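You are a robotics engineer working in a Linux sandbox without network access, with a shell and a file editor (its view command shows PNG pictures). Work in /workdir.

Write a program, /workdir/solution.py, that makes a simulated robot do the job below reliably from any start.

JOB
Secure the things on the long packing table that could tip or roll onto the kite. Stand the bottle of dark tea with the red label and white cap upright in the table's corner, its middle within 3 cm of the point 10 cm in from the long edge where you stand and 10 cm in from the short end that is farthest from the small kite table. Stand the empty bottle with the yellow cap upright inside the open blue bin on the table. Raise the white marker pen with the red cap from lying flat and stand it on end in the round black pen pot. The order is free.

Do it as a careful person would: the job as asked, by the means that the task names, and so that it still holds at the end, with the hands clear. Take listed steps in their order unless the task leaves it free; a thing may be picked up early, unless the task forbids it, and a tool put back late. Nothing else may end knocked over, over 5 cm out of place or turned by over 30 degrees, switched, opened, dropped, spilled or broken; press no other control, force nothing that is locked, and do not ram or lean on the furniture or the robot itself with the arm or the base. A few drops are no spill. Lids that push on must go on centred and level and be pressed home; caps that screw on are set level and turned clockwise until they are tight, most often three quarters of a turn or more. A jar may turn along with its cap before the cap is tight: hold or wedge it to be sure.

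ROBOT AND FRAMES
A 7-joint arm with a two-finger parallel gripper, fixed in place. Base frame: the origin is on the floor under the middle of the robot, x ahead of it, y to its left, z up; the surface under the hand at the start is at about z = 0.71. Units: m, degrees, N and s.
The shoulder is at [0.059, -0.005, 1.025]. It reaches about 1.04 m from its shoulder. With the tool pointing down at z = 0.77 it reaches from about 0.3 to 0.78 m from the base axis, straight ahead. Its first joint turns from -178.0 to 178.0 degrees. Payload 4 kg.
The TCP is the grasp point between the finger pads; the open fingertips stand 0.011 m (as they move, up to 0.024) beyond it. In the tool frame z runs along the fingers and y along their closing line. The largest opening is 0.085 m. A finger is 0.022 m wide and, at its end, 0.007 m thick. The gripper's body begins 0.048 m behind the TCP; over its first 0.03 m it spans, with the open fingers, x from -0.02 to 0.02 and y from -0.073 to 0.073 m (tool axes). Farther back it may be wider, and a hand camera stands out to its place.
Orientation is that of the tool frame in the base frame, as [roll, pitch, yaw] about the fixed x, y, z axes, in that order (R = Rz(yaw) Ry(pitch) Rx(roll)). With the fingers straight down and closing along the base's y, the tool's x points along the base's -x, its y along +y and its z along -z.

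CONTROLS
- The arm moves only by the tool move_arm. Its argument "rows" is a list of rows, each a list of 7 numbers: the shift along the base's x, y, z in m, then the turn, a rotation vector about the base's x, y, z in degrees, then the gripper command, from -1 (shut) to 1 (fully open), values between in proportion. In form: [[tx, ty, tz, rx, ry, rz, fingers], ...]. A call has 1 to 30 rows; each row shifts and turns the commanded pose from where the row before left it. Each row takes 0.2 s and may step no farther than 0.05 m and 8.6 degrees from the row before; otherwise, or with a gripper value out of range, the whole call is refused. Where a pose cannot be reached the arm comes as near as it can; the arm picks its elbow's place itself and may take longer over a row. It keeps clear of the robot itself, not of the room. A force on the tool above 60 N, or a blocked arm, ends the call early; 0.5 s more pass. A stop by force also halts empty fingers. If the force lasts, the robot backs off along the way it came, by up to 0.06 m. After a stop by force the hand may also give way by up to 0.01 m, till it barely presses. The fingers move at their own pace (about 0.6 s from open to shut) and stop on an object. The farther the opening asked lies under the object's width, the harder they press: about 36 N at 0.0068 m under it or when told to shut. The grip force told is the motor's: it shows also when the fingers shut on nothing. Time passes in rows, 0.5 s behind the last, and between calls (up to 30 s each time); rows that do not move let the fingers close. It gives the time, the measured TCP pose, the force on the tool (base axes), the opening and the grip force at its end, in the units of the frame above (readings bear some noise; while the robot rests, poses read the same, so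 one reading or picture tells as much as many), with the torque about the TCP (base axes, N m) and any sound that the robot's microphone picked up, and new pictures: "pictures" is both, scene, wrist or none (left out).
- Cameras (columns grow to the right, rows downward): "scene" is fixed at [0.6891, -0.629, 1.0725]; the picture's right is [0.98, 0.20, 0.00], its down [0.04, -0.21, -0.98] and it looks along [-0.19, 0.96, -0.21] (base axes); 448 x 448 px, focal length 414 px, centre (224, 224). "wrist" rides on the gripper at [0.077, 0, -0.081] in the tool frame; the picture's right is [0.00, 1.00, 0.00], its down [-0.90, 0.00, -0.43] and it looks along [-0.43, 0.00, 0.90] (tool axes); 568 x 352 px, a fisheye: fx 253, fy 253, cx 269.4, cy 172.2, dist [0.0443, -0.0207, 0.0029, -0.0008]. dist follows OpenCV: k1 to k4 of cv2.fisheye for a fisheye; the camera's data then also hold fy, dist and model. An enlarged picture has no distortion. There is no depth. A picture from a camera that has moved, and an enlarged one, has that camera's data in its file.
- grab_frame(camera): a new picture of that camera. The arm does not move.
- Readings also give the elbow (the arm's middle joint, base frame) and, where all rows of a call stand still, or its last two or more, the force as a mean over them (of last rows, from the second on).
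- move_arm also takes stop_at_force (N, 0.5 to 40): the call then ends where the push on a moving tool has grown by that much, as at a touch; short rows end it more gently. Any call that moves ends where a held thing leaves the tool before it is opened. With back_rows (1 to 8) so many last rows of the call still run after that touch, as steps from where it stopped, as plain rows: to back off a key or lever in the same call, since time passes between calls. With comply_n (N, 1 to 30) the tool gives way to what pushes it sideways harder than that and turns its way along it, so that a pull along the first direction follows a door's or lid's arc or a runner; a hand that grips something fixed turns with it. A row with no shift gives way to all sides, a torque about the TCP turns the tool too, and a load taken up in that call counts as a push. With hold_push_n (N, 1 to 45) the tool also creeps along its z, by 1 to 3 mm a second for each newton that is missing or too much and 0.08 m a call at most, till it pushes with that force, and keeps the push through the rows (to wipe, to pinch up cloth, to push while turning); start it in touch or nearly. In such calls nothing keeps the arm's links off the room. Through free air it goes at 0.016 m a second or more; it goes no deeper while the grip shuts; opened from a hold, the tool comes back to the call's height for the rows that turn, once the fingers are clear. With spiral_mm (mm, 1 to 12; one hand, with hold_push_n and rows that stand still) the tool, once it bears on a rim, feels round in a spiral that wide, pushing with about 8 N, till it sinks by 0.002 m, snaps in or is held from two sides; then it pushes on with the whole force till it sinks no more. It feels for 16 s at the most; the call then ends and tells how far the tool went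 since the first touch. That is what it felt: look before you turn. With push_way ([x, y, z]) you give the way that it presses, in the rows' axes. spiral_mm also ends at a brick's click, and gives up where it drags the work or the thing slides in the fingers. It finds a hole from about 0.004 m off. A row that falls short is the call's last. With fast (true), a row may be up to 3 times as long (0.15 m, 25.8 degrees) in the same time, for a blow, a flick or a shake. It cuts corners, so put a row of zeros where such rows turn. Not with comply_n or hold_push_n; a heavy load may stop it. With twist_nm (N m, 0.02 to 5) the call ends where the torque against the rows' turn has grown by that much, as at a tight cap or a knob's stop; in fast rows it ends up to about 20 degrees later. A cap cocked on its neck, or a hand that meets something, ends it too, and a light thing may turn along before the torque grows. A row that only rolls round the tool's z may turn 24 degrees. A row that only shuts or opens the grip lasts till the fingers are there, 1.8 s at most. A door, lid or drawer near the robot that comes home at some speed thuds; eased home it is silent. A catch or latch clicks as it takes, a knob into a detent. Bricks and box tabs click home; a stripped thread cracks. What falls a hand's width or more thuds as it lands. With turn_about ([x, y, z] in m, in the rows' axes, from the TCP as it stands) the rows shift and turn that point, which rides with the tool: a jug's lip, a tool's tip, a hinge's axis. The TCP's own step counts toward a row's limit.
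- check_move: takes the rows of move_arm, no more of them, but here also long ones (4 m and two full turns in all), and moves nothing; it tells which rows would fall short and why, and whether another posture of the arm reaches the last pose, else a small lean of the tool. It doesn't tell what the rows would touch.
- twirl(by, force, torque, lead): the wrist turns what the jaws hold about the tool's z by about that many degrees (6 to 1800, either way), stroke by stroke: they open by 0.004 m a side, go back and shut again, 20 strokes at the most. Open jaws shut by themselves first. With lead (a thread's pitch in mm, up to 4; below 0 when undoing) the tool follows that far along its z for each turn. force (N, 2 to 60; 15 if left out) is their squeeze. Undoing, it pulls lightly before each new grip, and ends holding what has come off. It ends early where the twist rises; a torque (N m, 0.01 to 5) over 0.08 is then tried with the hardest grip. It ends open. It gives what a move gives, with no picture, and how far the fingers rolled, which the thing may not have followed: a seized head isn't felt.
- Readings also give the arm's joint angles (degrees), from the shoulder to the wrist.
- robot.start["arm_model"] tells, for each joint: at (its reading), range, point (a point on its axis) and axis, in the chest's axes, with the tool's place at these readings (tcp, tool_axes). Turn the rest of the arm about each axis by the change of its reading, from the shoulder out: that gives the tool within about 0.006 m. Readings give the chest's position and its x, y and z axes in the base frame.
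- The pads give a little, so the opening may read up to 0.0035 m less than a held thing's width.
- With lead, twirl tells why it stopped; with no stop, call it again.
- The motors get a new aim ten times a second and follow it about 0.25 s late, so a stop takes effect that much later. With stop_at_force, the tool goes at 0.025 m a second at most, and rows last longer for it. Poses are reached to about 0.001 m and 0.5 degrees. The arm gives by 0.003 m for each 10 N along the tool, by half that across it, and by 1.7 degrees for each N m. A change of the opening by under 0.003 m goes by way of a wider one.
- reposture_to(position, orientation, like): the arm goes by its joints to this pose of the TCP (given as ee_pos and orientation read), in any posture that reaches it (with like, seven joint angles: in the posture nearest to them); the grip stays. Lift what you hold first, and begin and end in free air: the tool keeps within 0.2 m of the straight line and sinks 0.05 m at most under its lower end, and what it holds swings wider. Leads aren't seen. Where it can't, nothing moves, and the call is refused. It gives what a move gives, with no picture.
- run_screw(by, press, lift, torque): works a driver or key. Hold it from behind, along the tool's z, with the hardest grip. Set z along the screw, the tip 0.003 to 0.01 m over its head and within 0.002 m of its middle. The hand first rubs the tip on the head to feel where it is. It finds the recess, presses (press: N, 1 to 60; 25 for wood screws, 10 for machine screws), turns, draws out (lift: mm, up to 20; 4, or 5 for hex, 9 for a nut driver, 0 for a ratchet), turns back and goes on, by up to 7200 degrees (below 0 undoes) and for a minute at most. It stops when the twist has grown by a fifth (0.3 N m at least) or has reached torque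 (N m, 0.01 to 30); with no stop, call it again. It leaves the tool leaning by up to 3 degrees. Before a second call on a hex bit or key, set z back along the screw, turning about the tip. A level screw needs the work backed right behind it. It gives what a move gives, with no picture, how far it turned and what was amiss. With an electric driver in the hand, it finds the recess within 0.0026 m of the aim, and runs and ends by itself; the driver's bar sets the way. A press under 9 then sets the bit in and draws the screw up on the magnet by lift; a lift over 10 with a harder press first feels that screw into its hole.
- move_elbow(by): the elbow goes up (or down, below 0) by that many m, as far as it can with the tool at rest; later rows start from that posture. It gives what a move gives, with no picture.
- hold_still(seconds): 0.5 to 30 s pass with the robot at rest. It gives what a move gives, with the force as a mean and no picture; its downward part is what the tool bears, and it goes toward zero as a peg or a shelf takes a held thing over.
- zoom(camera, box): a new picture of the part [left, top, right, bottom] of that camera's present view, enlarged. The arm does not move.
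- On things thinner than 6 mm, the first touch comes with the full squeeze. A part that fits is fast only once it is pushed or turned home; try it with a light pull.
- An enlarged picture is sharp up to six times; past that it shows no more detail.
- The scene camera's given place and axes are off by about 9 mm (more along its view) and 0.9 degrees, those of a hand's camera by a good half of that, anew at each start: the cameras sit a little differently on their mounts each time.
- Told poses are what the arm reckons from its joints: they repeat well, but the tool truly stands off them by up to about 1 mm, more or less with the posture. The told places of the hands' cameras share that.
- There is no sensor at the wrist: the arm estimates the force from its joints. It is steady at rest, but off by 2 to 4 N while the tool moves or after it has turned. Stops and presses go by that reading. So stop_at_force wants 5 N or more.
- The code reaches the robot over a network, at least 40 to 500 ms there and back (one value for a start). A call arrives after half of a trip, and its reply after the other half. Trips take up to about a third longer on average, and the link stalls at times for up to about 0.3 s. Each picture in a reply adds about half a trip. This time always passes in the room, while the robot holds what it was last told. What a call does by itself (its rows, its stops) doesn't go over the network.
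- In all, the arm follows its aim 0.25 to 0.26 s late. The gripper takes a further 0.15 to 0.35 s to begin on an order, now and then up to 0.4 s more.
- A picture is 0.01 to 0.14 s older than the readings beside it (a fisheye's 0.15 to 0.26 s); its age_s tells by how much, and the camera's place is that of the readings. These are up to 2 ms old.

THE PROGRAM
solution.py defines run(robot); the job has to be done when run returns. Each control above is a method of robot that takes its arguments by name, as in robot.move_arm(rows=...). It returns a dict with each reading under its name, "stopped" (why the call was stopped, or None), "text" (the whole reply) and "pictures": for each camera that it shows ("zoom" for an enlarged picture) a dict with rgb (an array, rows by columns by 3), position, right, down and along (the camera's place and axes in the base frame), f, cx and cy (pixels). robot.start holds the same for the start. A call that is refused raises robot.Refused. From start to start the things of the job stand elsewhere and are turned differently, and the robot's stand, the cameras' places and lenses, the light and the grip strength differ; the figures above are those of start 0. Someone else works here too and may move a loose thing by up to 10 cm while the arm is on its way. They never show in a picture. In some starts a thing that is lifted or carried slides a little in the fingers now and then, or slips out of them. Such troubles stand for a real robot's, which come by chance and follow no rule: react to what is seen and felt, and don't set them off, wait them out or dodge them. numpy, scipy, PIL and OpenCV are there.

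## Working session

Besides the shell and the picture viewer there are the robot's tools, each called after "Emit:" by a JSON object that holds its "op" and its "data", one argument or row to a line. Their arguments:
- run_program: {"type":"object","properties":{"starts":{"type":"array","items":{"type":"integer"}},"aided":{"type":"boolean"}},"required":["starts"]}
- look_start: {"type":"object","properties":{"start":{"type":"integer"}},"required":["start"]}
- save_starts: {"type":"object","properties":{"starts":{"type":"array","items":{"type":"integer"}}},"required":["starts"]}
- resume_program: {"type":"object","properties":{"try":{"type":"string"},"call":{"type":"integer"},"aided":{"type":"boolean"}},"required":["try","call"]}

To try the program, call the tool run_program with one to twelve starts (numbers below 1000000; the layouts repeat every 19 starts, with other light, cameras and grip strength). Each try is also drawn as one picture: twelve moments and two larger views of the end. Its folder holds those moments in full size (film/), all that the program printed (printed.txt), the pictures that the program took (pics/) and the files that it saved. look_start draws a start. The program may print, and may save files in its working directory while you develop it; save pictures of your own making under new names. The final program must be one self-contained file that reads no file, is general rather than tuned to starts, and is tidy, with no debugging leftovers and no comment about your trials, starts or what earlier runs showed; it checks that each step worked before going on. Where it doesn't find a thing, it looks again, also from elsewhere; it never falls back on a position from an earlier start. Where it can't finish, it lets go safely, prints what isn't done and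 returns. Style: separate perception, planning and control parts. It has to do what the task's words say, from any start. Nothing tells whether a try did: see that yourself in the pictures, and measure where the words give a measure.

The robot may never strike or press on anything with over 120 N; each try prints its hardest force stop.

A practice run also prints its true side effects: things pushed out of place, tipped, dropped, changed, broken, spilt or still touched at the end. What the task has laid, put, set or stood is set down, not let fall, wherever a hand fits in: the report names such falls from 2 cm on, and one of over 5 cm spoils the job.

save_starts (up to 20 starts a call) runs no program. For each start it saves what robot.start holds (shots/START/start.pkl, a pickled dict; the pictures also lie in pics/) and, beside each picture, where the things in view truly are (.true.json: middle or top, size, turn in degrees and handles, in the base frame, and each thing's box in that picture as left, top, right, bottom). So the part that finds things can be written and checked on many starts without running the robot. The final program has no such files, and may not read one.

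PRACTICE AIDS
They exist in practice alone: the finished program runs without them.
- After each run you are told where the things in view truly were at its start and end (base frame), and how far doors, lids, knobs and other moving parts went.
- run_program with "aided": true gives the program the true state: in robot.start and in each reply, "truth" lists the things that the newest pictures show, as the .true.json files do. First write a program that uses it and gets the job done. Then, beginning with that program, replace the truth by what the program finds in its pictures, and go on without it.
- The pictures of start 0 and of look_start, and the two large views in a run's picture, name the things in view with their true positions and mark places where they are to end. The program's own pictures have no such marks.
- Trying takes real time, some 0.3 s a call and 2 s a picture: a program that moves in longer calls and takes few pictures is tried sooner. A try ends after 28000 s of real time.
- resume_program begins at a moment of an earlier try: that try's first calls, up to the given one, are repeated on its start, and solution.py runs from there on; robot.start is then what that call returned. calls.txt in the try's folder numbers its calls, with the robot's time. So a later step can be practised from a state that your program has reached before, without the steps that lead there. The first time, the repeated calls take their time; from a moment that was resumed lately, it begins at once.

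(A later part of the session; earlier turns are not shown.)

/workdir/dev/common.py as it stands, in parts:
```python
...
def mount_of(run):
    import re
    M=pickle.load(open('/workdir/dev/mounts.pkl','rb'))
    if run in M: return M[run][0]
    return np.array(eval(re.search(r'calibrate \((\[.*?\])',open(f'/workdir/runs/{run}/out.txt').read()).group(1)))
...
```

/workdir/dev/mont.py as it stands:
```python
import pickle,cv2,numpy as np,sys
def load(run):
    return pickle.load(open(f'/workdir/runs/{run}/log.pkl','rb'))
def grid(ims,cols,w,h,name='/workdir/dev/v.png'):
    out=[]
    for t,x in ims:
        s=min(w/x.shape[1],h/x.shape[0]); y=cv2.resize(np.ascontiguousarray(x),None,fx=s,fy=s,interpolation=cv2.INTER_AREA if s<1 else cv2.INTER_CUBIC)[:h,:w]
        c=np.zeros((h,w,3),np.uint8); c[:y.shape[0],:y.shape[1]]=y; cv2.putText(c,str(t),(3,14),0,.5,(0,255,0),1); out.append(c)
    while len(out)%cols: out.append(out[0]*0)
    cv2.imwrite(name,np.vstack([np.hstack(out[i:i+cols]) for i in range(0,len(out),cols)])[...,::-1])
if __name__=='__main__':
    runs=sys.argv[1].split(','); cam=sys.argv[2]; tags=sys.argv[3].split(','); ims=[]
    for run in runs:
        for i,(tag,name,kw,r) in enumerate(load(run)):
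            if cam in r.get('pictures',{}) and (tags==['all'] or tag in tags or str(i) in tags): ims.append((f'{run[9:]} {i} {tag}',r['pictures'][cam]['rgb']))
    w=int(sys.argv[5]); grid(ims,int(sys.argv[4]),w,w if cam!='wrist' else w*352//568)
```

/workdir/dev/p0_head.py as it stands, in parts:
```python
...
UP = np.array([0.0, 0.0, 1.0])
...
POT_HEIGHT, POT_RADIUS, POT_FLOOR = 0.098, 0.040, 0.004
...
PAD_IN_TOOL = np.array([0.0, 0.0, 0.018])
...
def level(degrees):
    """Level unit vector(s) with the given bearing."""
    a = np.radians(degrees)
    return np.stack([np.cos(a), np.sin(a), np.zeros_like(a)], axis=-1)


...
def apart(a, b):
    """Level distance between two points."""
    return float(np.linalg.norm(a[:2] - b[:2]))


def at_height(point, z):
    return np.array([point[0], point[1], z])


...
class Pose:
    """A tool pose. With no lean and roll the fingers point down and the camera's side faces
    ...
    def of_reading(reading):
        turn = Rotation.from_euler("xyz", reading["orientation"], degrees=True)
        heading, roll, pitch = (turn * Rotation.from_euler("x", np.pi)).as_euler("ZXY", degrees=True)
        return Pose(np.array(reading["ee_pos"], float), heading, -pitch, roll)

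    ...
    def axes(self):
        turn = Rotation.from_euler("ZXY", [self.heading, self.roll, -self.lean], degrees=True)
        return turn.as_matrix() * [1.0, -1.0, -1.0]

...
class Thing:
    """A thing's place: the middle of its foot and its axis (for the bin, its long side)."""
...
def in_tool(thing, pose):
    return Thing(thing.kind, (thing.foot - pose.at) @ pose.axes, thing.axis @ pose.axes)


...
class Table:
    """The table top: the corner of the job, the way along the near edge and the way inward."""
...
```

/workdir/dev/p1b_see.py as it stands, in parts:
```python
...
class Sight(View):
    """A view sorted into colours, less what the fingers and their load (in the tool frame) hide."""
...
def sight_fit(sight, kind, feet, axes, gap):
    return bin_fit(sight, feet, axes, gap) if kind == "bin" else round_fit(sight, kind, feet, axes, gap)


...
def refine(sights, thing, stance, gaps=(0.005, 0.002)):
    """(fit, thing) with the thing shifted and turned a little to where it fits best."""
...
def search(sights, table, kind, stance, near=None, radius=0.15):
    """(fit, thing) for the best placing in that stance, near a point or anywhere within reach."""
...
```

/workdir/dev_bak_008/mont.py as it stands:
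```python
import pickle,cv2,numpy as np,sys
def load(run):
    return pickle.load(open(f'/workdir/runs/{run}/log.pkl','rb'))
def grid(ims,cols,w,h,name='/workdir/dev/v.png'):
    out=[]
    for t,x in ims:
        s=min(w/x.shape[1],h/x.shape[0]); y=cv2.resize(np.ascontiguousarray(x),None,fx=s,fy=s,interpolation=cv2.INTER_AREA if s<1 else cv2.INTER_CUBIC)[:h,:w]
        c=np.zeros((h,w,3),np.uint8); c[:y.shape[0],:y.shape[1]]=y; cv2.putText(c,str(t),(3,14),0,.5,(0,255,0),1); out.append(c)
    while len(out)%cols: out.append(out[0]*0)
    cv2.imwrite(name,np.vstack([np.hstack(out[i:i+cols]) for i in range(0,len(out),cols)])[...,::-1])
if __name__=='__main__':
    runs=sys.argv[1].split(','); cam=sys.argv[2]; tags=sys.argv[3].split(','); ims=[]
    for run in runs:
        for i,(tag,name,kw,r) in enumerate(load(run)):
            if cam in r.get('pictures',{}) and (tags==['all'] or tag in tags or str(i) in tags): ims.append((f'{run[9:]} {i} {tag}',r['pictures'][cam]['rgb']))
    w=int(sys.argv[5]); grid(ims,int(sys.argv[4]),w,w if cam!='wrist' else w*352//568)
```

```bash
cd /workdir/dev && cat p1b_see.py
```

```text
WOOD, YELLOW, WHITE, PALE, RED, PINK, BROWN, BLUE, DARK, OTHER, VISIBLE = range(11)


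def ramp(values, zero, one):
    return np.clip((values - zero) / (one - zero), 0.0, 1.0)


def colour_classes(rgb):
    """Each pixel's share in each colour, once exposure and cast are evened out by the table's wood."""
    logs = np.log(cv2.GaussianBlur(rgb.astype(np.float32), None, 0.6) + 2)
    red, warm = logs[..., 0] - logs[..., 1], logs[..., 1] - logs[..., 2]
    wood = (red > 0.15) & (red < 0.5) & (warm > 0.33) & (warm < 0.8) & (rgb[..., 0] > 60) & (rgb[..., 0] < 253)
    reference = np.median(logs[wood], axis=0) if wood.mean() > 0.005 else np.log([190.0, 142.0, 87.0])
    logs = logs - reference + np.log([1.0, 0.78, 0.49])
    red, warm = logs[..., 0] - logs[..., 1], logs[..., 1] - logs[..., 2]
    bright = np.exp(logs.max(axis=2))
    grey = ramp(np.abs(red), 0.22, 0.1) * ramp(np.abs(warm), 0.26, 0.12)
    shares = {
        WOOD: ramp(warm, 0.12, 0.24) * ramp(red, 0.07, 0.14) * ramp(red, 0.48, 0.38) * ramp(bright, 0.45, 0.65),
        YELLOW: ramp(warm, 0.25, 0.45) * ramp(red - 0.06 * warm, 0.16, 0.08),
        WHITE: grey * ramp(bright, 0.4, 1.0),
        PALE: grey * ramp(bright, 0.3, 0.55),
        RED: ramp(red, 0.35, 0.6) * ramp(warm, 0.35, 0.15) * ramp(warm, -0.16, -0.06),
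        PINK: ramp(red, 0.35, 0.65) * ramp(warm, 0.1, -0.05) * ramp(bright, 0.5, 0.7),
        BROWN: ramp(red, 0.03, 0.16) * ramp(warm, 0.38, 0.24) * ramp(warm, -0.2, -0.1) * ramp(bright, 0.9, 0.7),
        BLUE: ramp(warm, -0.12, -0.32) * ramp(red, 0.05, -0.1),
        DARK: ramp(bright, 0.85, 0.45) * ramp(warm, 0.5, 0.25) * ramp(warm, -0.3, -0.15) * ramp(red, 0.35, 0.22)}
    # Clear plastic dulls the wood or the blue behind it, so this class takes in a bottle as a whole.
    dulled = ramp(red + warm, 0.64, 0.47) * ramp(red + warm, -0.7, -0.42)
    shares[OTHER] = np.max([dulled, shares[YELLOW], ramp(red, 0.42, 0.6)], axis=0)
    return [shares[which] for which in range(VISIBLE)]


def finger_shadow(view, pose, opening):
    """Which pixels the gripper hides."""
    height, width = view.rgb.shape[:2]
    pixels = np.stack(np.meshgrid(np.arange(1.5, width, 4), np.arange(1.5, height, 4)), axis=-1)
    rays, eye = view.rays(pixels) @ pose.axes, (view.eye - pose.at) @ pose.axes
    tip, side = fingertip_reach(opening), opening / 2
    boxes = [([-0.013, side - 0.002, tip - 0.04], [0.013, side + 0.014, tip + 0.002]),
             ([-0.02, side - 0.012, -0.05], [0.02, side + 0.034, tip - 0.036]),
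             ([-0.03, 0.0, -0.1], [0.022, 0.076, -0.045])]
    hidden = np.zeros(pixels.shape[:2], bool)
    for box, mirror in itertools.product(boxes, ([1, 1, 1], [1, -1, 1])):
        hits = (np.multiply(box, mirror) - eye) / (rays[..., None, :] + 1e-12)
        hidden |= hits.min(axis=-2).max(axis=-1) < hits.max(axis=-2).min(axis=-1)
    return cv2.resize(hidden.astype(np.float32), (width, height)) > 0


class Sight(View):
    """A view sorted into colours, less what the fingers and their load (in the tool frame) hide."""

    def __init__(self, reading, mount, load=None):
        super().__init__(reading["pictures"]["wrist"], mount)
        self.pose = Pose.of_reading(reading)
        height, width = self.rgb.shape[:2]
        hidden = finger_shadow(self, self.pose, reading["gripper_width"]).astype(np.uint8)
        if load is not None:
            outline = cv2.convexHull(self.project(in_room(load, self.pose).surface()).round().astype(np.int32))
            cv2.polylines(cv2.fillConvexPoly(hidden, outline, 1), [outline], True, 1, 7)
        visible = self.shows(np.stack(np.meshgrid(np.arange(width), np.arange(height)), axis=-1)) & (hidden == 0)
        self.colours = np.stack([c * visible for c in colour_classes(self.rgb)] + [visible], axis=0).astype(np.float32)

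    def colour(self, which, points):
        """The colour's share at points in space, and whether they are in sight."""
        return self.pixel_colour(which, self.project(points))

    def pixel_colour(self, which, pixels):
        return sample(self.colours[which], pixels), sample(self.colours[VISIBLE], pixels) > 0.99


def mean_of(values, weights, axis=-1):
    return (values * weights).sum(axis=axis) / (np.sum(weights * np.ones_like(values), axis=axis) + 1e-6)


def climb(score, start, spread, rounds=6, count=120):
    """Maximise a score that takes many guesses at once, by ever finer sampling round the best."""
    chance = np.random.default_rng(0)
    best = np.array(start, float)
    for _ in range(rounds):
        guesses = best + spread * np.r_[np.zeros((1, len(best))), chance.normal(size=(count, len(best)))]
        best = guesses[np.argmax(score(guesses))]
        spread = np.multiply(spread, 0.6)
    return best


def find_table(sights, z):
    """The near long edge and the left short end; the kite table stands beyond the right end."""
    def contrast(points, inward, gap):
        steps, seen = [], []
        for sight in sights:
            (inner, a), (outer, b) = (sight.colour(WOOD, points + s * gap * inward) for s in (1, -1))
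            steps.append(inner - outer)
            seen.append(a & b & (((sight.eye - points) * inward).sum(axis=-1) > -0.05))
        steps, seen = np.concatenate(steps, axis=-1), np.concatenate(seen, axis=-1)
        return (steps * seen).sum(axis=-1) / (seen.sum(axis=-1) + 10)

    def edges(guesses, gap):
        inward, along = level(guesses[:, :1]), level(guesses[:, :1] - 90)
        corner = z * UP + guesses[:, 1, None, None] * inward + guesses[:, 2, None, None] * along
        marks = np.linspace(0.02, 1.0, 50)[:, None]
        return contrast(corner + 0.8 * marks * along, inward, gap), contrast(corner + 0.5 * marks * inward, along, gap)

    guesses = np.array(list(itertools.product(np.arange(-90, 120, 2.0), np.arange(0.15, 0.75, 0.012), [-0.3])))
    best = guesses[np.argmax(edges(guesses, 0.015)[0])]
    guesses = best * [1, 1, 0] + np.arange(-0.9, 0.3, 0.005)[:, None] * UP
    best = guesses[np.argmax(edges(guesses, 0.015)[1])]
    for gap in (0.008, 0.003):
        best = climb(lambda g: np.add(*edges(g, gap)), best, [100 * gap, gap, gap])
    if np.min(edges(best[None], 0.008)) < 0.4:
        return None
    inward, along = level(best[0]), level(best[0] - 90)
    return Table(z * UP + best[1] * inward + best[2] * along, along, inward)


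@dataclass(frozen=True)
class Band:
    """A coloured stretch of a round thing. A band that ends the thing shows its end face too."""
    colour: int
    start: float
    end: float
    radius: float
    weight: float = 1.0
    faces: bool = False
    ring: bool = False


CAP = (BOTTLE_HEIGHT - CAP_HEIGHT, BOTTLE_HEIGHT, CAP_RADIUS)
LABEL = (0.12, 0.166, 0.031)
BANDS = {
    "tea": (Band(PINK, *LABEL), Band(WHITE, *CAP, faces=True), Band(BROWN, 0.01, 0.118, 0.031, 0.7)),
    "empty": (Band(YELLOW, *CAP, faces=True), Band(WHITE, *LABEL, 0.7)),
    "pen": (Band(PALE, 0.008, 0.089, 0.0085), Band(RED, 0.091, PEN_LENGTH, 0.0098, faces=True),
            Band(RED, 0.0, 0.008, 0.008, 0.25, faces=True)),
    "pot": (Band(DARK, 0.0, 0.006, POT_RADIUS, faces=True),
            Band(DARK, POT_HEIGHT - 0.004, POT_HEIGHT, POT_RADIUS, faces=True, ring=True)),
}


def outline_fit(sight, colour, inner, outer, filling, counts=1.0):
    """How well a colour fills an outline of pixels and stops at it, and how much of the outline is in sight."""
    (inside, a), (outside, b) = sight.pixel_colour(colour, inner), sight.pixel_colour(colour, outer)
    edge = mean_of(np.clip(inside - outside, 0, None), (a & b) * counts)
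    return 0.65 * edge + 0.35 * mean_of(*sight.pixel_colour(colour, filling)), mean_of(a & b, counts)


def silhouette_fit(sight, feet, axes, gap):
    """The outline fit of many placings of a bottle as a whole."""
    side = unit(np.cross(axes, sight.eye - feet) + 1e-9)
    turn = level(np.arange(0.0, 360.0, 22.5))
    ring = turn[:, :1] * side + turn[:, 1:2] * np.cross(side, axes)
    pixels = sight.project(np.concatenate([feet + s * axes + r * ring for s, r in BOTTLE_OUTLINE], axis=1))
    corners = np.take_along_axis(pixels, np.argmax(pixels @ turn[:, :2].T, axis=1)[..., None], axis=1)
    sides = np.roll(corners, -1, axis=1) - corners
    rim, sides = np.concatenate([corners + share * sides for share in (0.15, 0.5, 0.85)], axis=1), np.tile(sides, (1, 3, 1))
    step = np.maximum(1.5, 1.5 * gap * sight.focal[0] / np.linalg.norm(feet + 0.15 * axes - sight.eye, axis=-1, keepdims=True))
    outward = step * unit(sides[..., ::-1] * [1, -1] + 1e-9)
    return outline_fit(sight, OTHER, rim - outward, rim + outward, rim - 2 * outward, np.linalg.norm(sides, axis=-1))


def round_fit(sight, kind, feet, axes, gap):
    """The fit of many placings of a round thing to one sight, and the weight of that sight."""
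    turn = np.radians([0, 30, -30, 60, -60] * 2 + [90, -90] * 3)[:, None]
    end = np.array([1.0] * 5 + [-1.0] * 5 + [0.0] * 6)[:, None]
    along = end + np.array([0.0] * 10 + [-0.7, -0.7, 0.0, 0.0, 0.7, 0.7])[:, None]
    feet, axes = feet[:, None], axes[:, None]
    parts = [(*silhouette_fit(sight, feet, axes, gap), np.full(len(feet), 1.5))] if kind in BOTTLES else []
    for band in BANDS[kind]:
        half = (band.end - band.start) / 2
        middle = feet + (band.start + half) * axes
        toward = unit(sight.eye - middle)
        facing = (toward * axes).sum(axis=-1, keepdims=True)
        side = unit(np.cross(axes, toward) + 1e-9)
        front, ahead = np.cross(side, axes), np.cross(toward, side)
        far_rim = band.faces & (end * facing > 0) & ((half < 0.01) | (end > 0))
        rim = middle + half * along * axes + band.radius * (np.sin(turn) * side + np.where(far_rim, -1, 1) * np.cos(turn) * front)
        outward = unit(np.sin(turn) * side * np.where(end == 0, 1, np.abs(facing)) + end * np.cos(turn) * ahead)
        step = np.maximum(gap, 1.3 * np.linalg.norm(sight.eye - middle, axis=-1, keepdims=True) / sight.focal[0])
        inner = rim - np.minimum(step, 0.0015 if band.ring else 0.6 * band.radius) * outward
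        filling = inner if band.ring else (rim[:, ::2] + rim.mean(axis=1, keepdims=True)) / 2
        fit, seen = outline_fit(sight, band.colour, *map(sight.project, (inner, rim + step * outward, filling)))
        aslant = np.sqrt(np.clip(1 - facing[:, 0, 0] ** 2, 0, 1))
        parts.append((fit, seen, band.weight * np.maximum(band.faces, ramp(aslant, 0.25, 0.6))))
    fits, seen, weights = np.transpose(parts, (1, 0, 2))
    logs, shown = np.log(fits + 0.03), ramp(seen, 0.2, 0.7)
    return np.exp(mean_of(logs, weights * shown, 0)) - 0.03, ramp(mean_of(shown, weights, 0), 0.6, 0.9)


def bin_fit(sight, feet, axes, gap):
    """The overlap of many placings of the bin with the blue round them, and the weight of that sight."""
    half = np.array([BIN_LENGTH, BIN_WIDTH, BIN_HEIGHT]) / 2
    middles = feet + half[2] * UP
    toward = middles - sight.eye
    step = max(3.0, 2 * gap * sight.focal[0] / np.linalg.norm(toward[0]))
    pixels = grid(np.r_[sight.centre, 0], 1.4 * sight.focal[0], step).reshape(-1, 3)[:, :2]
    rays = sight.rays(pixels)
    around = toward @ rays.T > np.sqrt(np.clip((toward ** 2).sum(axis=1, keepdims=True) - 0.2 ** 2, 0, None))
    wanted = around.any(axis=0)
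    pixels, rays, around = pixels[wanted], rays[wanted], around[:, wanted]
    (blue, visible), (other, _) = sight.pixel_colour(BLUE, pixels), sight.pixel_colour(OTHER, pixels)
    enter, leave = 0.0, np.inf
    for way, size, taper in zip((axes, np.cross(UP, axes), UP[None]), half, BIN_TAPER):
        for normal in (way - taper / BIN_HEIGHT * UP, -way - taper / BIN_HEIGHT * UP):
            slope = (normal @ rays.T).astype(np.float32) + 1e-12
            reach = (size - taper / 2 + (normal * toward).sum(axis=1, keepdims=True)).astype(np.float32) / slope
            enter, leave = np.maximum(enter, np.where(slope < 0, reach, 0)), np.minimum(leave, np.where(slope > 0, reach, np.inf))
    inside = enter < leave
    amiss = visible * (1 - blue) * (1 - 0.7 * other)
    overlap = inside @ blue / (inside @ amiss + around @ blue + 1)
    return overlap ** 2, ramp(mean_of(visible, inside), 0.15, 0.4)


def sight_fit(sight, kind, feet, axes, gap):
    return bin_fit(sight, feet, axes, gap) if kind == "bin" else round_fit(sight, kind, feet, axes, gap)


def in_view(sight, thing):
    """Whether the sight would show enough of the thing to judge it."""
    return sight_fit(sight, thing.kind, thing.foot[None], thing.axis[None], 0.003)[1][0] > 0.9


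def fit_of(sights, kind, feet, axes, gap=0.003):
    """Fit from 0 to 1 of placings to the sights that show them."""
    fits, weights = np.transpose([sight_fit(s, kind, feet, axes, gap) for s in sights], (1, 0, 2))
    return (fits * weights).sum(axis=0) / np.maximum(weights.sum(axis=0), min(len(sights), 1.5))


def best_of(*findings):
    return max(findings, key=lambda found: found[0], default=(0.0, None))


def rest_axes(kind, stance):
    """The ways in which a thing's axis may point."""
    if stance == "leaning":
        tilts = np.radians(np.arange(12, 170 if kind == "pen" else 100, 7))
        return np.array([np.cos(t) * UP + np.sin(t) * level(b) for t in tilts
                         for b in np.linspace(0, 360, int(48 * np.sin(t)), endpoint=False)])
    if kind == "bin":
        return level(np.arange(0.0, 180.0, 15.0))
    return UP[None] if stance == "standing" else level(np.arange(0.0, 360.0, 7.5))


def agreement(sights, colour, points):
    """How far the sights agree that points have a colour."""
    shares, seen = np.transpose([s.colour(colour, points) for s in sights], (1, 0, 2))
    return shares.sum(axis=0) / np.maximum(seen.sum(axis=0), min(len(sights), 1.5))


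def likely_points(sights, colour, points, spacing, count):
    """The points, some way apart, at which the sights agree best on a colour."""
    score = agreement(sights, colour, points)
    order = np.argsort(-score)[:int((score > 0.25).sum())]
    _, first = np.unique(np.floor(points[order] / spacing).astype(int), axis=0, return_index=True)
    return points[order[np.sort(first)[:count]]]


def refine(sights, thing, stance, gaps=(0.005, 0.002)):
    """(fit, thing) with the thing shifted and turned a little to where it fits best."""
    sideways = np.cross(UP, level(bearing(thing.axis)))
    if stance == "leaning":
        # The sights tell least about depth, so the steps along the line of sight are the longest.
        depth = 3 * unit(np.mean([s.eye for s in sights], axis=0) - thing.middle)
        shifts, turns = [*np.eye(3)[:2], depth], [sideways, np.cross(thing.axis, np.cross(depth, thing.axis))]
        turns.append(np.cross(thing.axis, sideways))
        gaps = np.repeat(gaps, 2)
    else:
        shifts, turns = np.diag([1, 1, 0]), np.outer([stance == "lying" or thing.kind == "bin", 0, 0], sideways)
    arm, stride = (0.0, 2.5) if thing.kind == "bin" else (0.7 * thing.length, 1.0)

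    def placed(guesses):
        axes = unit(thing.axis + 10 * guesses[:, 3:] @ turns)
        return thing.foot + guesses[:, :3] @ shifts + arm * (thing.axis - axes), axes

    best = np.zeros(6)
    for gap in gaps:
        best = climb(lambda g: fit_of(sights, thing.kind, *placed(g), gap), best, stride * gap, 4, 120)
    feet, axes = placed(best[None])
    return float(fit_of(sights, thing.kind, feet, axes)[0]), Thing(thing.kind, feet[0], axes[0])


def search(sights, table, kind, stance, near=None, radius=0.15):
    """(fit, thing) for the best placing in that stance, near a point or anywhere within reach."""
    step = {"bin": 0.025, "pen": 0.005}.get(kind, 0.007)
    centre, radius = (SHOULDER, 0.9) if near is None else (near, radius)
    points = grid(at_height(centre, table.z), radius, step).reshape(-1, 3)
    points = points[(table.margin(points) > 0) & (np.linalg.norm(points[:, :2] - centre[:2], axis=1) < radius)]
    if kind == "bin":
        colour, offset, girth, heights = BLUE, 0.0, 0.0, [0.0]
    else:
        band = next(b for b in BANDS[kind] if b.faces or stance != "standing")
        colour, offset, girth = band.colour, (band.start + band.end) / 2, OUTLINES[kind][0][1]
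        heights = {"standing": [offset], "lying": [girth], "leaning": np.arange(girth / 2, offset + 0.02, 0.008)}[stance]
    axes = rest_axes(kind, stance)
    points = np.concatenate([points + h * UP for h in heights])
    count = 300 if kind == "bin" else 1500
    if len(points) > count:
        points = likely_points(sights, colour, points, 1.4 * step, count if stance == "standing" else 3 * count)
    feet, axes = (points[:, None] - offset * axes).reshape(-1, 3), np.tile(axes, (len(points), 1))
    if stance == "leaning":
        lowest = feet[:, 2] + np.minimum(axes[:, 2], 0) * OUTLINES[kind][-1][0] - girth * np.hypot(axes[:, 0], axes[:, 1])
        resting = (np.abs(lowest - table.z - 0.004) < 0.012) | (np.abs(axes[:, 2]) < 0.05)
        feet, axes = feet[resting], axes[resting]
    if not len(feet):
        return 0.0, None
    if stance != "standing":
        colours = [agreement(sights, b.colour, feet + (b.start + share * (b.end - b.start)) * axes) + 0.2 / b.weight
                   for b in BANDS[kind] for share in (0.25, 0.75)]
        likely = np.argsort(-np.prod(colours, axis=0))[:2500]
        feet, axes = feet[likely], axes[likely]
    fits = fit_of(sights, kind, feet, axes, 0.007)
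    found = []
    while len(found) < 3 and fits.max() > 0.6 * max([0.2] + [fit for fit, _ in found]):
        i = int(np.argmax(fits))
        found.append(refine(sights, Thing(kind, feet[i], axes[i]), stance))
        fits[np.linalg.norm(feet - feet[i], axis=1) + 0.05 * np.linalg.norm(axes - axes[i], axis=1) < 0.035] = 0
    return best_of(*found)


def pen_in_pot(sights, pot):
    """(fit, pen) for the best placing of the pen on end in the pot, either way up."""
    floor = pot.foot + POT_FLOOR * UP
    feet = grid(floor, 0.027, 0.009).reshape(-1, 3)
    feet = feet[np.linalg.norm(feet - floor, axis=1) < 0.03]
    axes = unit(feet + POT_HEIGHT * UP - feet[:, None]).reshape(-1, 3)
    feet = np.repeat(feet, len(feet), axis=0)
    feet, axes = np.r_[feet, feet + PEN_LENGTH * axes], np.r_[axes, -axes]
    best = np.argsort(-fit_of(sights, "pen", feet, axes, 0.005))[:3]
    return best_of(*(refine(sights, Thing("pen", feet[i], axes[i]), "leaning", (0.003,)) for i in best))


def held_pen(first, now, pen):
    """The pen in the tool frame after it may have swung and slid between the fingers since the first sight."""
    pivot = pen.foot + ((PAD_IN_TOOL - pen.foot) @ pen.axis) * pen.axis
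    sideways = np.array([0.0, 1.0, 0.0])
    facing = np.cross(pen.axis, sideways) * np.sign(np.cross(pen.axis, sideways) @ (CAMERA_IN_TOOL - pivot))
    turn = np.radians([-30, -15, 0, 15, 30])[:, None, None]
    skin = pen.foot + np.arange(-0.003, PEN_LENGTH + 0.003, 0.0005)[:, None] * pen.axis
    skin = skin + PEN_RADIUS * (np.cos(turn) * facing + np.sin(turn) * sideways)

    def moved(points, guesses):
        swings = Rotation.from_euler("y", guesses[:, :1], degrees=True).as_matrix().transpose(0, 2, 1)
        return pivot + (points.reshape(-1, 3) - pivot) @ swings + (guesses[:, 1:] @ [pen.axis, facing])[:, None]

    def markings(sight, guesses, blur):
        pixels = sight.project(sight.pose.at + moved(skin, guesses) @ sight.pose.axes.T)
        logs = np.log(sample(sight.rgb.astype(np.float32), pixels) + 10).reshape(len(guesses), *skin.shape).mean(axis=1)
        redness = np.clip(logs @ [1.0, -1.5, 0.5], 0, 0.5)
        return unit(ndimage.gaussian_filter1d(redness, blur, order=1) + 1e-9)

    def likeness(guesses, blur):
        return markings(now, guesses, blur) @ markings(first, np.zeros((1, 3)), blur)[0] - np.abs(guesses) @ [0.002, 5, 20]

    guesses = np.array(list(itertools.product(np.arange(-60, 61, 2.0), np.arange(-0.016, 0.017, 0.002), [0.0])))
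    best = guesses[np.argmax(likeness(guesses, 5))]
    best = climb(lambda g: likeness(g, 3), best, [2, 0.002, 0.001], 5, 80)
    foot, head = moved(np.array([pen.foot, pen.head]), best[None])[0]
    return float(likeness(best[None], 3)[0]), Thing("pen", foot, unit(head - foot))
```

```bash
cd /workdir/dev && cat p3_ctrl.py x_shift.py x_mode.py x_log.py ed.py
```

```text
# ======================================================================================
# Control
# ======================================================================================

class Setback(Exception):
    """A step did not work out; the job goes on from a new look at the table."""


class Arm:
    """Moves the tool along paths, works the fingers and keeps watch over what they hold."""
    ROW_TIME, MAX_ROWS = 0.2, 30
    TOUCH = 6.0

    def __init__(self, robot):
        self.robot = robot
        self.reading = robot.start
        self.fingers = 1.0
        self.load = None       # the held thing, in the tool frame
        self.least_grip = 0.0  # the opening below which it is gone
        self.trail = []        # the poses passed since it was taken up

    @property
    def pose(self):
        return Pose.of_reading(self.reading)

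    @property
    def opening(self):
        return self.reading["gripper_width"]

    def _call(self, control, **arguments):
        try:
            self.reading = getattr(self.robot, control)(**arguments)
        except self.robot.Refused as refusal:
            raise Setback(f"the robot refused a move ({refusal})") from refusal
        if self.load is not None and (self.opening < self.least_grip or self.reading["grip_force"] < 1.0):
            lost, self.load = self.load, None
            raise Setback(f"the {NAMES[lost.kind]} is no longer between the fingers")

    def _row(self, a, b):
        turn = Rotation.from_matrix(b.axes @ a.axes.T).as_rotvec(degrees=True)
        return [*(b.at - a.at).tolist(), *turn.tolist(), self.fingers]

    def follow(self, path, speed=0.2, turn_speed=36.0, **stops):
        """Go through the poses, easing in and out. Returns why the arm stopped early, or None."""
        poses = [self.pose, *path]
        turns = Rotation.from_matrix([p.axes for p in poses])
        shifts = np.linalg.norm(np.diff([p.at for p in poses], axis=0), axis=1)
        swings = np.degrees((turns[1:] * turns[:-1].inv()).magnitude())
        clock = np.r_[0, np.cumsum(np.maximum(shifts / speed, swings / turn_speed) + 1e-6)]
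        calls = int(clock[-1] / (self.ROW_TIME * (self.MAX_ROWS - 3))) + 1
        count = int(clock[-1] / calls / self.ROW_TIME) + 3
        pace = np.minimum(np.minimum(np.arange(1, count + 1), np.arange(count, 0, -1)), 3)
        for call in range(calls):
            marks = np.interp((call + np.cumsum(pace) / pace.sum()) * clock[-1] / calls, clock, np.arange(len(poses)))
            legs = np.minimum(marks.astype(int), len(poses) - 2)
            aims = [self.pose] + [blend(poses[i], poses[i + 1], mark - i) for i, mark in zip(legs, marks)]
            self._call("move_arm", rows=[self._row(a, b) for a, b in zip(aims, aims[1:])], **stops)
            if self.reading["stopped"]:
                self.trail += aims[:1 + int(np.argmin([np.linalg.norm(p.at - self.pose.at) for p in aims]))]
                return self.reading["stopped"]
            self.trail += aims
        return None

    def travel(self, path, **how):
        """Follow a path that has to be gone to its end."""
        if path is None:
            raise Setback("there is no clear way for the arm")
        stopped = self.follow(path, **how)
        if stopped:
            raise Setback(f"a move ended early ({stopped})")
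        if np.linalg.norm(self.pose.at - path[-1].at) > 0.012:
            raise Setback("the arm fell short of its aim")

    def feel_toward(self, pose, beyond=0.0):
        """Creep to the pose, and so much lower, until a touch. Returns how far short of the pose that was."""
        for _ in range(4):
            before = self.pose.at
            stopped = self.follow([pose.shifted(-beyond * UP)], speed=0.02, stop_at_force=self.TOUCH)
            short = float(np.linalg.norm(self.pose.at - pose.at + beyond * UP)) - beyond
            if not stopped or short < 0.004 or np.linalg.norm(self.pose.at - before) < 0.004:
                break
        return short

    def aim_fingers(self, opening):
        """Set the opening that the fingers go to during the next move."""
        self.fingers = float(np.clip(2 * opening / FULL_OPENING - 1, -1, 1))

    def stand_still(self, rows=3, **arguments):
        self._call("move_arm", rows=[[0.0] * 6 + [self.fingers]] * rows, **arguments)
        return self.reading

    def squeeze(self, width, force):
        """Close in on a thing of about that width, little by little, until the fingers keep pressing with the force."""
        self.follow([self.pose.advanced(-0.005)])
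        for opening in np.arange(width + 0.002, 0.7 * width - 0.004, -0.001):
            self.aim_fingers(opening)
            if all(self.stand_still(4)["grip_force"] > force for _ in range(2)):
                break

    def grip(self, thing):
        """Shut the fingers on the thing, which they draw into their middle plane. A pen's held end counts as its head."""
        load = in_tool(thing, self.pose)
        pinched = (PAD_IN_TOOL - load.foot) @ load.axis
        width = 2 * thing.radius_at(pinched)
        if width > 0.05:
            self.squeeze(width, BODY_SQUEEZE[thing.kind])
        else:
            self.aim_fingers(0.0)
            self.stand_still(4)
        self.least_grip = 0.7 * width
        if not self.least_grip < self.opening < width + 0.008:
            raise Setback(f"the fingers did not get hold of the {NAMES[thing.kind]}")
        axis = unit(load.axis * [1, 0, 1])
        load = Thing(thing.kind, (load.foot + pinched * load.axis) * [1, 0, 1] - pinched * axis, axis)
        self.load = load.reversed if thing.kind == "pen" and pinched < PEN_LENGTH / 2 else load
        self.trail = [self.pose]

    def release(self):
        """Open the fingers, not so wide that they could jam in the bin, and draw them back from what they held."""
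        self.load = None
        self.aim_fingers(min(self.opening + 0.026, 0.075))
        self.stand_still(4)
        self.follow([self.pose.advanced(-BACK_OFF)], speed=0.06)

    def put_back(self):
        """Take the load back the way it came and set it down there."""
        origin = self.trail[0]
        way = [p for p in self.trail[::-1] if np.linalg.norm(p.at - origin.at) > 0.025]
        if way:
            self.follow(way, speed=0.08)
        self.feel_toward(origin)
        self.release()

    def rise(self, z):
        """Go up to a height, straight at first, and open the empty fingers there."""
        if self.fingers == -1.0 and self.opening > 0.004:
            self.release()
        if self.pose.at[2] < z:
            for _ in range(2):
                if not self.follow([raised(self.pose, min(z, self.pose.at[2] + 0.08)), raised(self.pose, z)], speed=0.12):
                    break
        self.aim_fingers(FULL_OPENING)

    def reposture(self, pose):
        """Go to a pose high above the table, if possible in the elbow-up posture that the plans assume."""
        orientation = Rotation.from_matrix(pose.axes).as_euler("xyz", degrees=True).tolist()
        try:
            self._call("reposture_to", position=pose.at.tolist(), orientation=orientation, like=posture(pose)[0].tolist())
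        except Setback:
            self.travel(arcs([self.pose, pose]))

# dev only: make the program's belief about the containers wrong, as if they had been moved
_C={'pen':0,'bin':0}
def _rng(job,k): return np.random.default_rng(int(job.robot.start['pictures']['wrist']['f']*1000)+SEED+k)
def _shift(job,kind,k):
    rng=_rng(job,k); t=job.scene.things[kind]
    for _ in range(99):
        d=rng.uniform(.03,.1)*level(rng.uniform(0,360))
        if job.scene.table.margin(t.foot+d)>.05: break
    job.scene.things[kind]=replace(t,foot=t.foot+d); print('   SABOTAGE shift',kind,np.round(d,3))
_chp=Job.check_held_pen
def _chp2(self,*a):
    _C['pen']+=1; r=_chp(self,*a)
    if _C['pen']==2: _shift(self,'pot',0)
    return r
Job.check_held_pen=_chp2
_take=Job.take; _nm=Scene.notice_moves; _lower=Job.lower
def _take2(self,kind,g):
    r=_take(self,kind,g)
    if kind=='empty' and not _C['bin']:
        _C['bin']=1; _C['job']=self; _C['late']=_rng(self,5).random()<.5; _shift(self,'bin',1)
    return r
def _nm2(self,*a):
    if _C['bin']==1 and (_C['late'] or apart(_C['job'].arm.pose.at,self.things['bin'].foot)>.03): return
    if _C['bin']==1: _C['bin']=2
    return _nm(self,*a)
def _lower2(self,p):
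    if _C['bin']==1: _C['bin']=2
    return _lower(self,p)
Job.take=_take2; Scene.notice_moves=_nm2; Job.lower=_lower2
SEED=0


class _Logged:
    def __init__(s, robot):
        s._r=robot; s.start=robot.start; s.Refused=robot.Refused; s.log=[('start','start',{},robot.start)]; s.t=0
    def __getattr__(s,name):
        f=getattr(s._r,name)
        def call(**kw):
            import sys
            fr=sys._getframe(1); names=[]
            while fr:
                n=fr.f_code.co_name
                if n not in('_call','follow','stand_still','run','work','secure','traced','call') and n[0]!='<' and fr.f_code.co_filename==call.__code__.co_filename: names.append(n)
                fr=fr.f_back
            tag='.'.join(names[::-1])
            if 'SABOTAGE' in globals(): kw=SABOTAGE(s,tag,name,kw)
            r=f(**kw); s.log.append((tag,name,kw,r)); s.t=r.get('time',s.t)
            if name!='zoom' and (r['stopped'] or r.get('heard')): print('   [call',len(s.log)-1,tag,'t',r.get('time'),(r['stopped'] or '')[:45],r.get('heard',''),r['ee_pos'],r['gripper_width'],r['force'],']')
            return r
        return call

def _fmt(x):
    if isinstance(x,Thing): return f'{x.kind}@{np.round(x.middle,3).tolist()}'+('' if x.upright else f'/b{bearing(x.axis):.0f}e{x.elevation:.0f}')
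    if isinstance(x,Pose): return f'P{np.round(x.at,3).tolist()}/t{x.twist:.0f}l{x.lean:.0f}r{x.roll:.0f}'
    if isinstance(x,Grasp): return 'G'+_fmt(x.pose)
    if isinstance(x,Table): return f'T{np.round(x.corner_spot,3).tolist()}'
    if isinstance(x,(float,np.floating)): return f'{x:.3f}'
    if isinstance(x,np.ndarray): return str(np.round(x,4).tolist())
    if isinstance(x,(tuple,list)): return '('+' '.join(_fmt(y) for y in x)+')'
    return str(x) if isinstance(x,(str,int,bool,np.bool_,type(None))) else ''

def run(robot, _job=run):
    import pickle,io,contextlib,traceback,sys
    L=_Logged(robot); G=globals()
    def trace(owner,name,only=None):
        f=G[name] if owner is None else getattr(owner,name)
        def traced(*a,**k):
            r=f(*a,**k); c=sys._getframe(1).f_code.co_name
            if only is None or c in only: print(f'{len(L.log)-1} t{L.t:.0f} {c}>{name}',*[x for x in a if isinstance(x,str)],_fmt(r))
            return r
        if owner is None: G[name]=traced
        else: setattr(owner,name,traced)
    if not G.get('_traced'):
        G['_traced']=1
    for n in('calibrate','find_table','plan_order','plan_peek','held_pen','plan_righting','plan_body_grasp','plan_free_stand'): trace(None,n)
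    trace(None,'plan_pick',('move_bottle','pot_pen')); trace(None,'plan_stand',('pose_in_pot',)); trace(None,'refine',('update','still_there')); trace(None,'search',('notice_moves',)); trace(None,'pen_in_pot',('pot_pen','leave_in_pot'))
    trace(Scene,'find'); trace(Arm,'feel_toward'); trace(Job,'confirm')
    buf=io.StringIO()
    try:
        with contextlib.redirect_stdout(buf): _job(L)
    except Exception:
        buf.write(traceback.format_exc()); print(traceback.format_exc()[-400:])
    finally:
        pickle.dump(L.log,open('log.pkl','wb')); open('out.txt','w').write(buf.getvalue())
        print('\n'.join(l[:110] for l in buf.getvalue().splitlines() if l[:1].isupper()))
def sub(f,a,b):
    s=open(f).read(); assert s.count(a)==1,(f,a,s.count(a)); open(f,'w').write(s.replace(a,b))
def between(f,a,b,new):
    s=open(f).read(); i=s.index(a); j=s.index(b,i); open(f,'w').write(s[:i]+new+s[j:])
```

```bash
cd /workdir && cat dev/common.py | head -70; ls runs | tail -12; grep -h "still_there" runs/008_*/out.txt runs/012_*/out.txt | awk '{print $4}' | tr '\n' ' '; echo; for d in runs/008_* runs/012_*; do [ -f $d/out.txt ] && echo -n "$(grep -c still_there $d/out.txt) "; done
```

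```text
import pickle,glob,sys,time,os
from mont import load,grid as montage
import numpy as np
np.set_printoptions(precision=3,suppress=True,linewidth=200)
for f in sorted(glob.glob('/workdir/dev/p[0-9]*.py')): exec(compile(open(f).read(),f,'exec'))
RUNS=[f'004_start{i}' for i in range(3)]+[f'005_start{i}' for i in range(3,15)]
def frames(run):
    """yield tag, reading, truth dict (accumulated), zoom"""
    W={}; log=load(run); out=[]
    for i,(tag,name,kw,r) in enumerate(log):
        if 'wrist' not in r.get('pictures',{}): continue
        tr=r.get('truth',[]); bs=[t for t in tr if t['name']=='empty bottle']; lids=[np.array(t['centre']) for t in tr if t['name']=='lid']
        for j,t in enumerate(bs):
            c=np.array(t['centre'])
            if len(bs)==2: k=('tea','empty')[j]
            elif 'tea' in W: k=min(('tea','empty'),key=lambda k:apart(W[k].middle,c))
            else: continue
            ax=UP
            if t['tilt']>3:
                l=[l for l in lids if abs(np.linalg.norm(l-c)-.109)<.004]
                if not l: continue
                ax=unit(l[0]-c)
            W[k]=Thing(k,c-.113*ax,ax)
        for t in tr:
            if t['name']=='marker pen': a=level(float(t['yaw'])) if t['foot_top_z'][1]-t['foot_top_z'][0]<.05 else UP; W['pen']=Thing('pen',np.array(t['centre'])-a*PEN_LENGTH/2,a)
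            if t['name']=='pen pot': W['pot']=Thing('pot',at_height(t['centre'],.71),UP)
            if 'bin' in t['name']: W['bin']=Thing('bin',at_height(t.get('centre',t.get('top')),.71),level(t['yaw']-90.))
            if t['name']=='packing table front': a,b=level(-45.),level(45.); W['table']=Table(np.array(t['top'])-.75*a-.13*b,a,b)
        z=log[i+1][3]['pictures'].get('zoom') if i+1<len(log) else None
        out.append((tag,r,dict(W),z))
    return out

def mount_of(run):
    import re
    M=pickle.load(open('/workdir/dev/mounts.pkl','rb'))
    if run in M: return M[run][0]
    return np.array(eval(re.search(r'calibrate \((\[.*?\])',open(f'/workdir/runs/{run}/out.txt').read()).group(1)))
def sights_of(run,idx,load_=None):
    L=load(run); m=mount_of(run); return [Sight(L[i][3],m,load_) for i in idx]
def draw(s,things):
    im=s.rgb.copy()
    for t,c in zip(things,((0,255,0),(0,255,255),(255,0,255),(255,255,255),(0,0,0))):
        if t is None: continue
        if t.kind=='bin':
            for p in s.project(t.surface())[-70:]: cv2.circle(im,tuple(int(x) for x in p.round()),1,c)
            continue
        for d,r in OUTLINES[t.kind]: cv2.polylines(im,[s.project(circle(t.foot+d*t.axis,t.axis,r,24)).round().astype(np.int32)],True,c)
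    return im
exec(open('/workdir/dev/x_log.py').read().split('def run(')[0])
022_start1
022_start10
022_start11
022_start2
022_start4
022_start6
023_start12
023_start13
023_start14
023_start16
023_start3
023_start5
standing standing standing standing standing standing standing standing standing standing standing standing standing standing standing standing standing standing standing standing 
1 1 1 1 1 1 0 1 1 1 0 0 1 1 1 1 1 1 1 1 0 1 1 1 
```

```bash
cd /workdir/dev && cat > t_st.py <<'E'
from common import *
from common import _fmt
import re
from multiprocessing import Pool
def one(d):
    run=os.path.basename(d); txt=open(d+'/out.txt').read(); L=load(run); m=mount_of(run); out=[]
    T=eval(re.search(r'find_table T(\[.*?\])',txt).group(1))
    a,b=level(-45.),level(45.); table=Table(np.array(T)-.1*(a+b)-.03*b,a,b)
    pots=[(int(x),np.array(eval(y))) for x,y in re.findall(r'(?m)^(\d+) t\d+ \w+>confirm pot pot@(\[.*?\])',txt)]
    for i,(tag,name,kw,r) in enumerate(L):
        if 'wrist' in r.get('pictures',{}) and ('still_there' in tag or 'check_held' in tag):
            pot=Thing('pot',[p for j,p in pots if j<=i][-1]-POT_HEIGHT/2*UP,UP)
            pose=Pose.of_reading(r); g=pose.at+pose.axes@PAD_IN_TOOL
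            if apart(g,pot.foot)>.05 and 'check' in tag: continue
            ld=in_tool(Thing('pen',g-.114*UP,UP),pose)
            s=Sight(r,m,ld)
            here=Thing('pot',at_height(g,table.z),UP)
            f,t=refine([s],here,'standing'); f2,t2=search([s],table,'pot','standing',g)
            w=sight_fit(s,'pot',here.foot[None],here.axis[None],.003)[1][0]
            out.append(f"{run:12s} {'down' if 'still' in tag else 'hovr'} l{pose.lean:4.0f} off{apart(g,pot.foot)*100:4.1f} w{w:.2f} ref {f:.2f} d{apart(t.foot,g)*100:.1f} srch {f2:.2f} "+(f"d{apart(t2.foot,g)*100:.1f} e{apart(t2.foot,pot.foot)*100:.1f}" if t2 else ''))
    return out
ds=[d for p in('008','012','023') for d in sorted(glob.glob(f'/workdir/runs/{p}_*')) if os.path.exists(d+'/out.txt')]
with Pool(4) as P:
    for o in P.map(one,ds): print('\n'.join(o))
E
python3 t_st.py
```

```text
008_start21  down l -50 off 0.4 w1.00 ref 0.66 d0.3 srch 0.66 d0.3 e0.2
008_start22  down l -51 off 0.5 w1.00 ref 0.66 d0.2 srch 0.66 d0.2 e0.3
008_start23  down l -50 off 0.4 w1.00 ref 0.67 d0.3 srch 0.67 d0.3 e0.7
008_start24  down l -50 off 0.6 w1.00 ref 0.60 d0.2 srch 0.60 d0.2 e0.7
008_start25  down l -48 off 0.4 w1.00 ref 0.73 d0.2 srch 0.73 d0.2 e0.5
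008_start26  down l -50 off 0.4 w1.00 ref 0.67 d0.2 srch 0.67 d0.2 e0.6

008_start28  down l -47 off 0.4 w1.00 ref 0.78 d0.4 srch 0.78 d0.3 e0.1
008_start29  down l -61 off 0.5 w1.00 ref 0.62 d1.3 srch 0.63 d1.2 e0.9
008_start30  down l -51 off 0.4 w1.00 ref 0.67 d0.8 srch 0.67 d0.8 e0.4

008_start32  down l -82 off 0.1 w0.00 ref 0.00 d0.0 srch 0.30 d14.6 e14.6
012_start38  hovr l -61 off 0.6 w0.00 ref 0.00 d0.0 srch 0.28 d12.9 e12.3
012_start38  down l -61 off 0.7 w1.00 ref 0.65 d1.2 srch 0.65 d1.2 e0.6
012_start39  hovr l -69 off 0.7 w0.00 ref 0.00 d0.0 srch 0.00 
012_start39  down l -69 off 0.6 w0.87 ref 0.54 d1.2 srch 0.59 d3.4 e2.8
012_start40  hovr l -51 off 0.4 w0.00 ref 0.00 d0.0 srch 0.00 
012_start40  down l -51 off 0.5 w1.00 ref 0.67 d0.7 srch 0.66 d0.7 e0.3
012_start41  hovr l -50 off 0.4 w0.00 ref 0.00 d0.0 srch 0.25 d10.5 e10.1
012_start41  down l -51 off 0.5 w1.00 ref 0.68 d0.5 srch 0.68 d0.5 e0.2
012_start42  hovr l -50 off 0.5 w0.00 ref 0.00 d0.0 srch 0.15 d5.9 e5.5
012_start42  down l -51 off 0.5 w1.00 ref 0.70 d0.2 srch 0.70 d0.2 e0.4
012_start43  hovr l -48 off 0.6 w0.00 ref 0.00 d0.0 srch 0.16 d4.5 e3.9
012_start43  down l -48 off 0.6 w1.00 ref 0.67 d0.9 srch 0.67 d0.9 e0.4
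012_start44  hovr l -50 off 0.4 w0.00 ref 0.00 d0.0 srch 0.22 d14.8 e14.5
012_start44  down l -50 off 0.4 w1.00 ref 0.71 d0.5 srch 0.77 d0.2 e0.6
012_start45  hovr l -50 off 0.5 w0.00 ref 0.00 d0.0 srch 0.37 d12.3 e11.8
012_start45  down l -51 off 0.5 w1.00 ref 0.59 d0.6 srch 0.68 d0.4 e0.1
012_start46  hovr l -70 off 0.3 w0.00 ref 0.00 d0.0 srch 0.00 
012_start47  hovr l -50 off 0.4 w0.00 ref 0.00 d0.0 srch 0.17 d13.4 e13.0
012_start47  down l -51 off 0.4 w1.00 ref 0.70 d0.5 srch 0.70 d0.5 e0.2
012_start48  hovr l -61 off 0.4 w0.00 ref 0.00 d0.0 srch 0.22 d14.9 e14.6
012_start48  down l -61 off 0.4 w1.00 ref 0.67 d1.2 srch 0.67 d1.2 e0.8
012_start49  hovr l -50 off 0.5 w0.00 ref 0.00 d0.0 srch 0.17 d7.9 e7.4
012_start49  down l -50 off 0.5 w1.00 ref 0.46 d0.6 srch 0.47 d2.3 e2.7
023_start12  hovr l -50 off 0.5 w0.00 ref 0.00 d0.0 srch 0.00 
023_start12  down l -51 off 4.9 w1.00 ref 0.42 d2.6 srch 0.62 d4.7 e0.4
023_start12  hovr l -46 off 0.4 w0.00 ref 0.01 d1.6 srch 0.31 d11.8 e12.2
023_start12  down l -46 off 0.5 w1.00 ref 0.78 d1.0 srch 0.78 d1.0 e0.5
023_start13  hovr l -80 off 0.2 w0.00 ref 0.00 d0.0 srch 0.00 
023_start13  down l -81 off 5.2 w0.62 ref 0.25 d0.3 srch 0.48 d5.8 e3.0
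023_start13  hovr l -49 off 0.4 w0.00 ref 0.00 d0.0 srch 0.22 d13.6 e13.9
023_start13  down l -49 off 0.4 w1.00 ref 0.68 d0.4 srch 0.68 d0.4 e0.1
023_start14  hovr l -70 off 0.4 w0.00 ref 0.00 d0.0 srch 0.00 
023_start14  down l -71 off 5.6 w1.00 ref 0.40 d3.2 srch 0.72 d6.1 e0.6
023_start14  hovr l -20 off 4.3 w1.00 ref 0.36 d2.5 srch 0.75 d4.3 e0.1
023_start14  hovr l -51 off 0.3 w0.00 ref 0.00 d0.0 srch 0.00 
023_start14  down l -51 off 0.3 w1.00 ref 0.70 d1.3 srch 0.70 d1.3 e1.0
023_start16  hovr l -70 off 0.2 w0.00 ref 0.00 d0.0 srch 0.00 
023_start16  down l -70 off 5.0 w0.25 ref 0.19 d0.8 srch 0.28 d13.1 e15.9
023_start3   hovr l -50 off 0.5 w0.00 ref 0.00 d0.0 srch 0.19 d12.0 e11.6
023_start3   down l -51 off 5.7 w1.00 ref 0.45 d2.3 srch 0.43 d2.1 e3.7
023_start3   hovr l -48 off 0.3 w0.00 ref 0.00 d0.0 srch 0.16 d6.5 e6.7
023_start3   hovr l -49 off 0.3 w0.00 ref 0.00 d0.0 srch 0.00 
023_start5   hovr l -43 off 0.5 w0.00 ref 0.00 d0.0 srch 0.28 d3.1 e2.6
023_start5   down l -43 off 4.9 w1.00 ref 0.32 d1.2 srch 0.53 d4.8 e0.8
023_start5   hovr l -59 off 0.1 w0.00 ref 0.00 d0.0 srch 0.00 
023_start5   hovr l -60 off 0.0 w0.00 ref 0.00 d0.0 srch 0.00 
023_start5   hovr l -58 off 0.1 w0.00 ref 0.00 d0.0 srch 0.00 
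023_start5   hovr l -41 off 0.4 w0.00 ref 0.00 d0.4 srch 0.23 d2.9 e3.2
023_start5   down l -42 off 0.3 w1.00 ref 0.72 d0.7 srch 0.72 d0.7 e0.4
```

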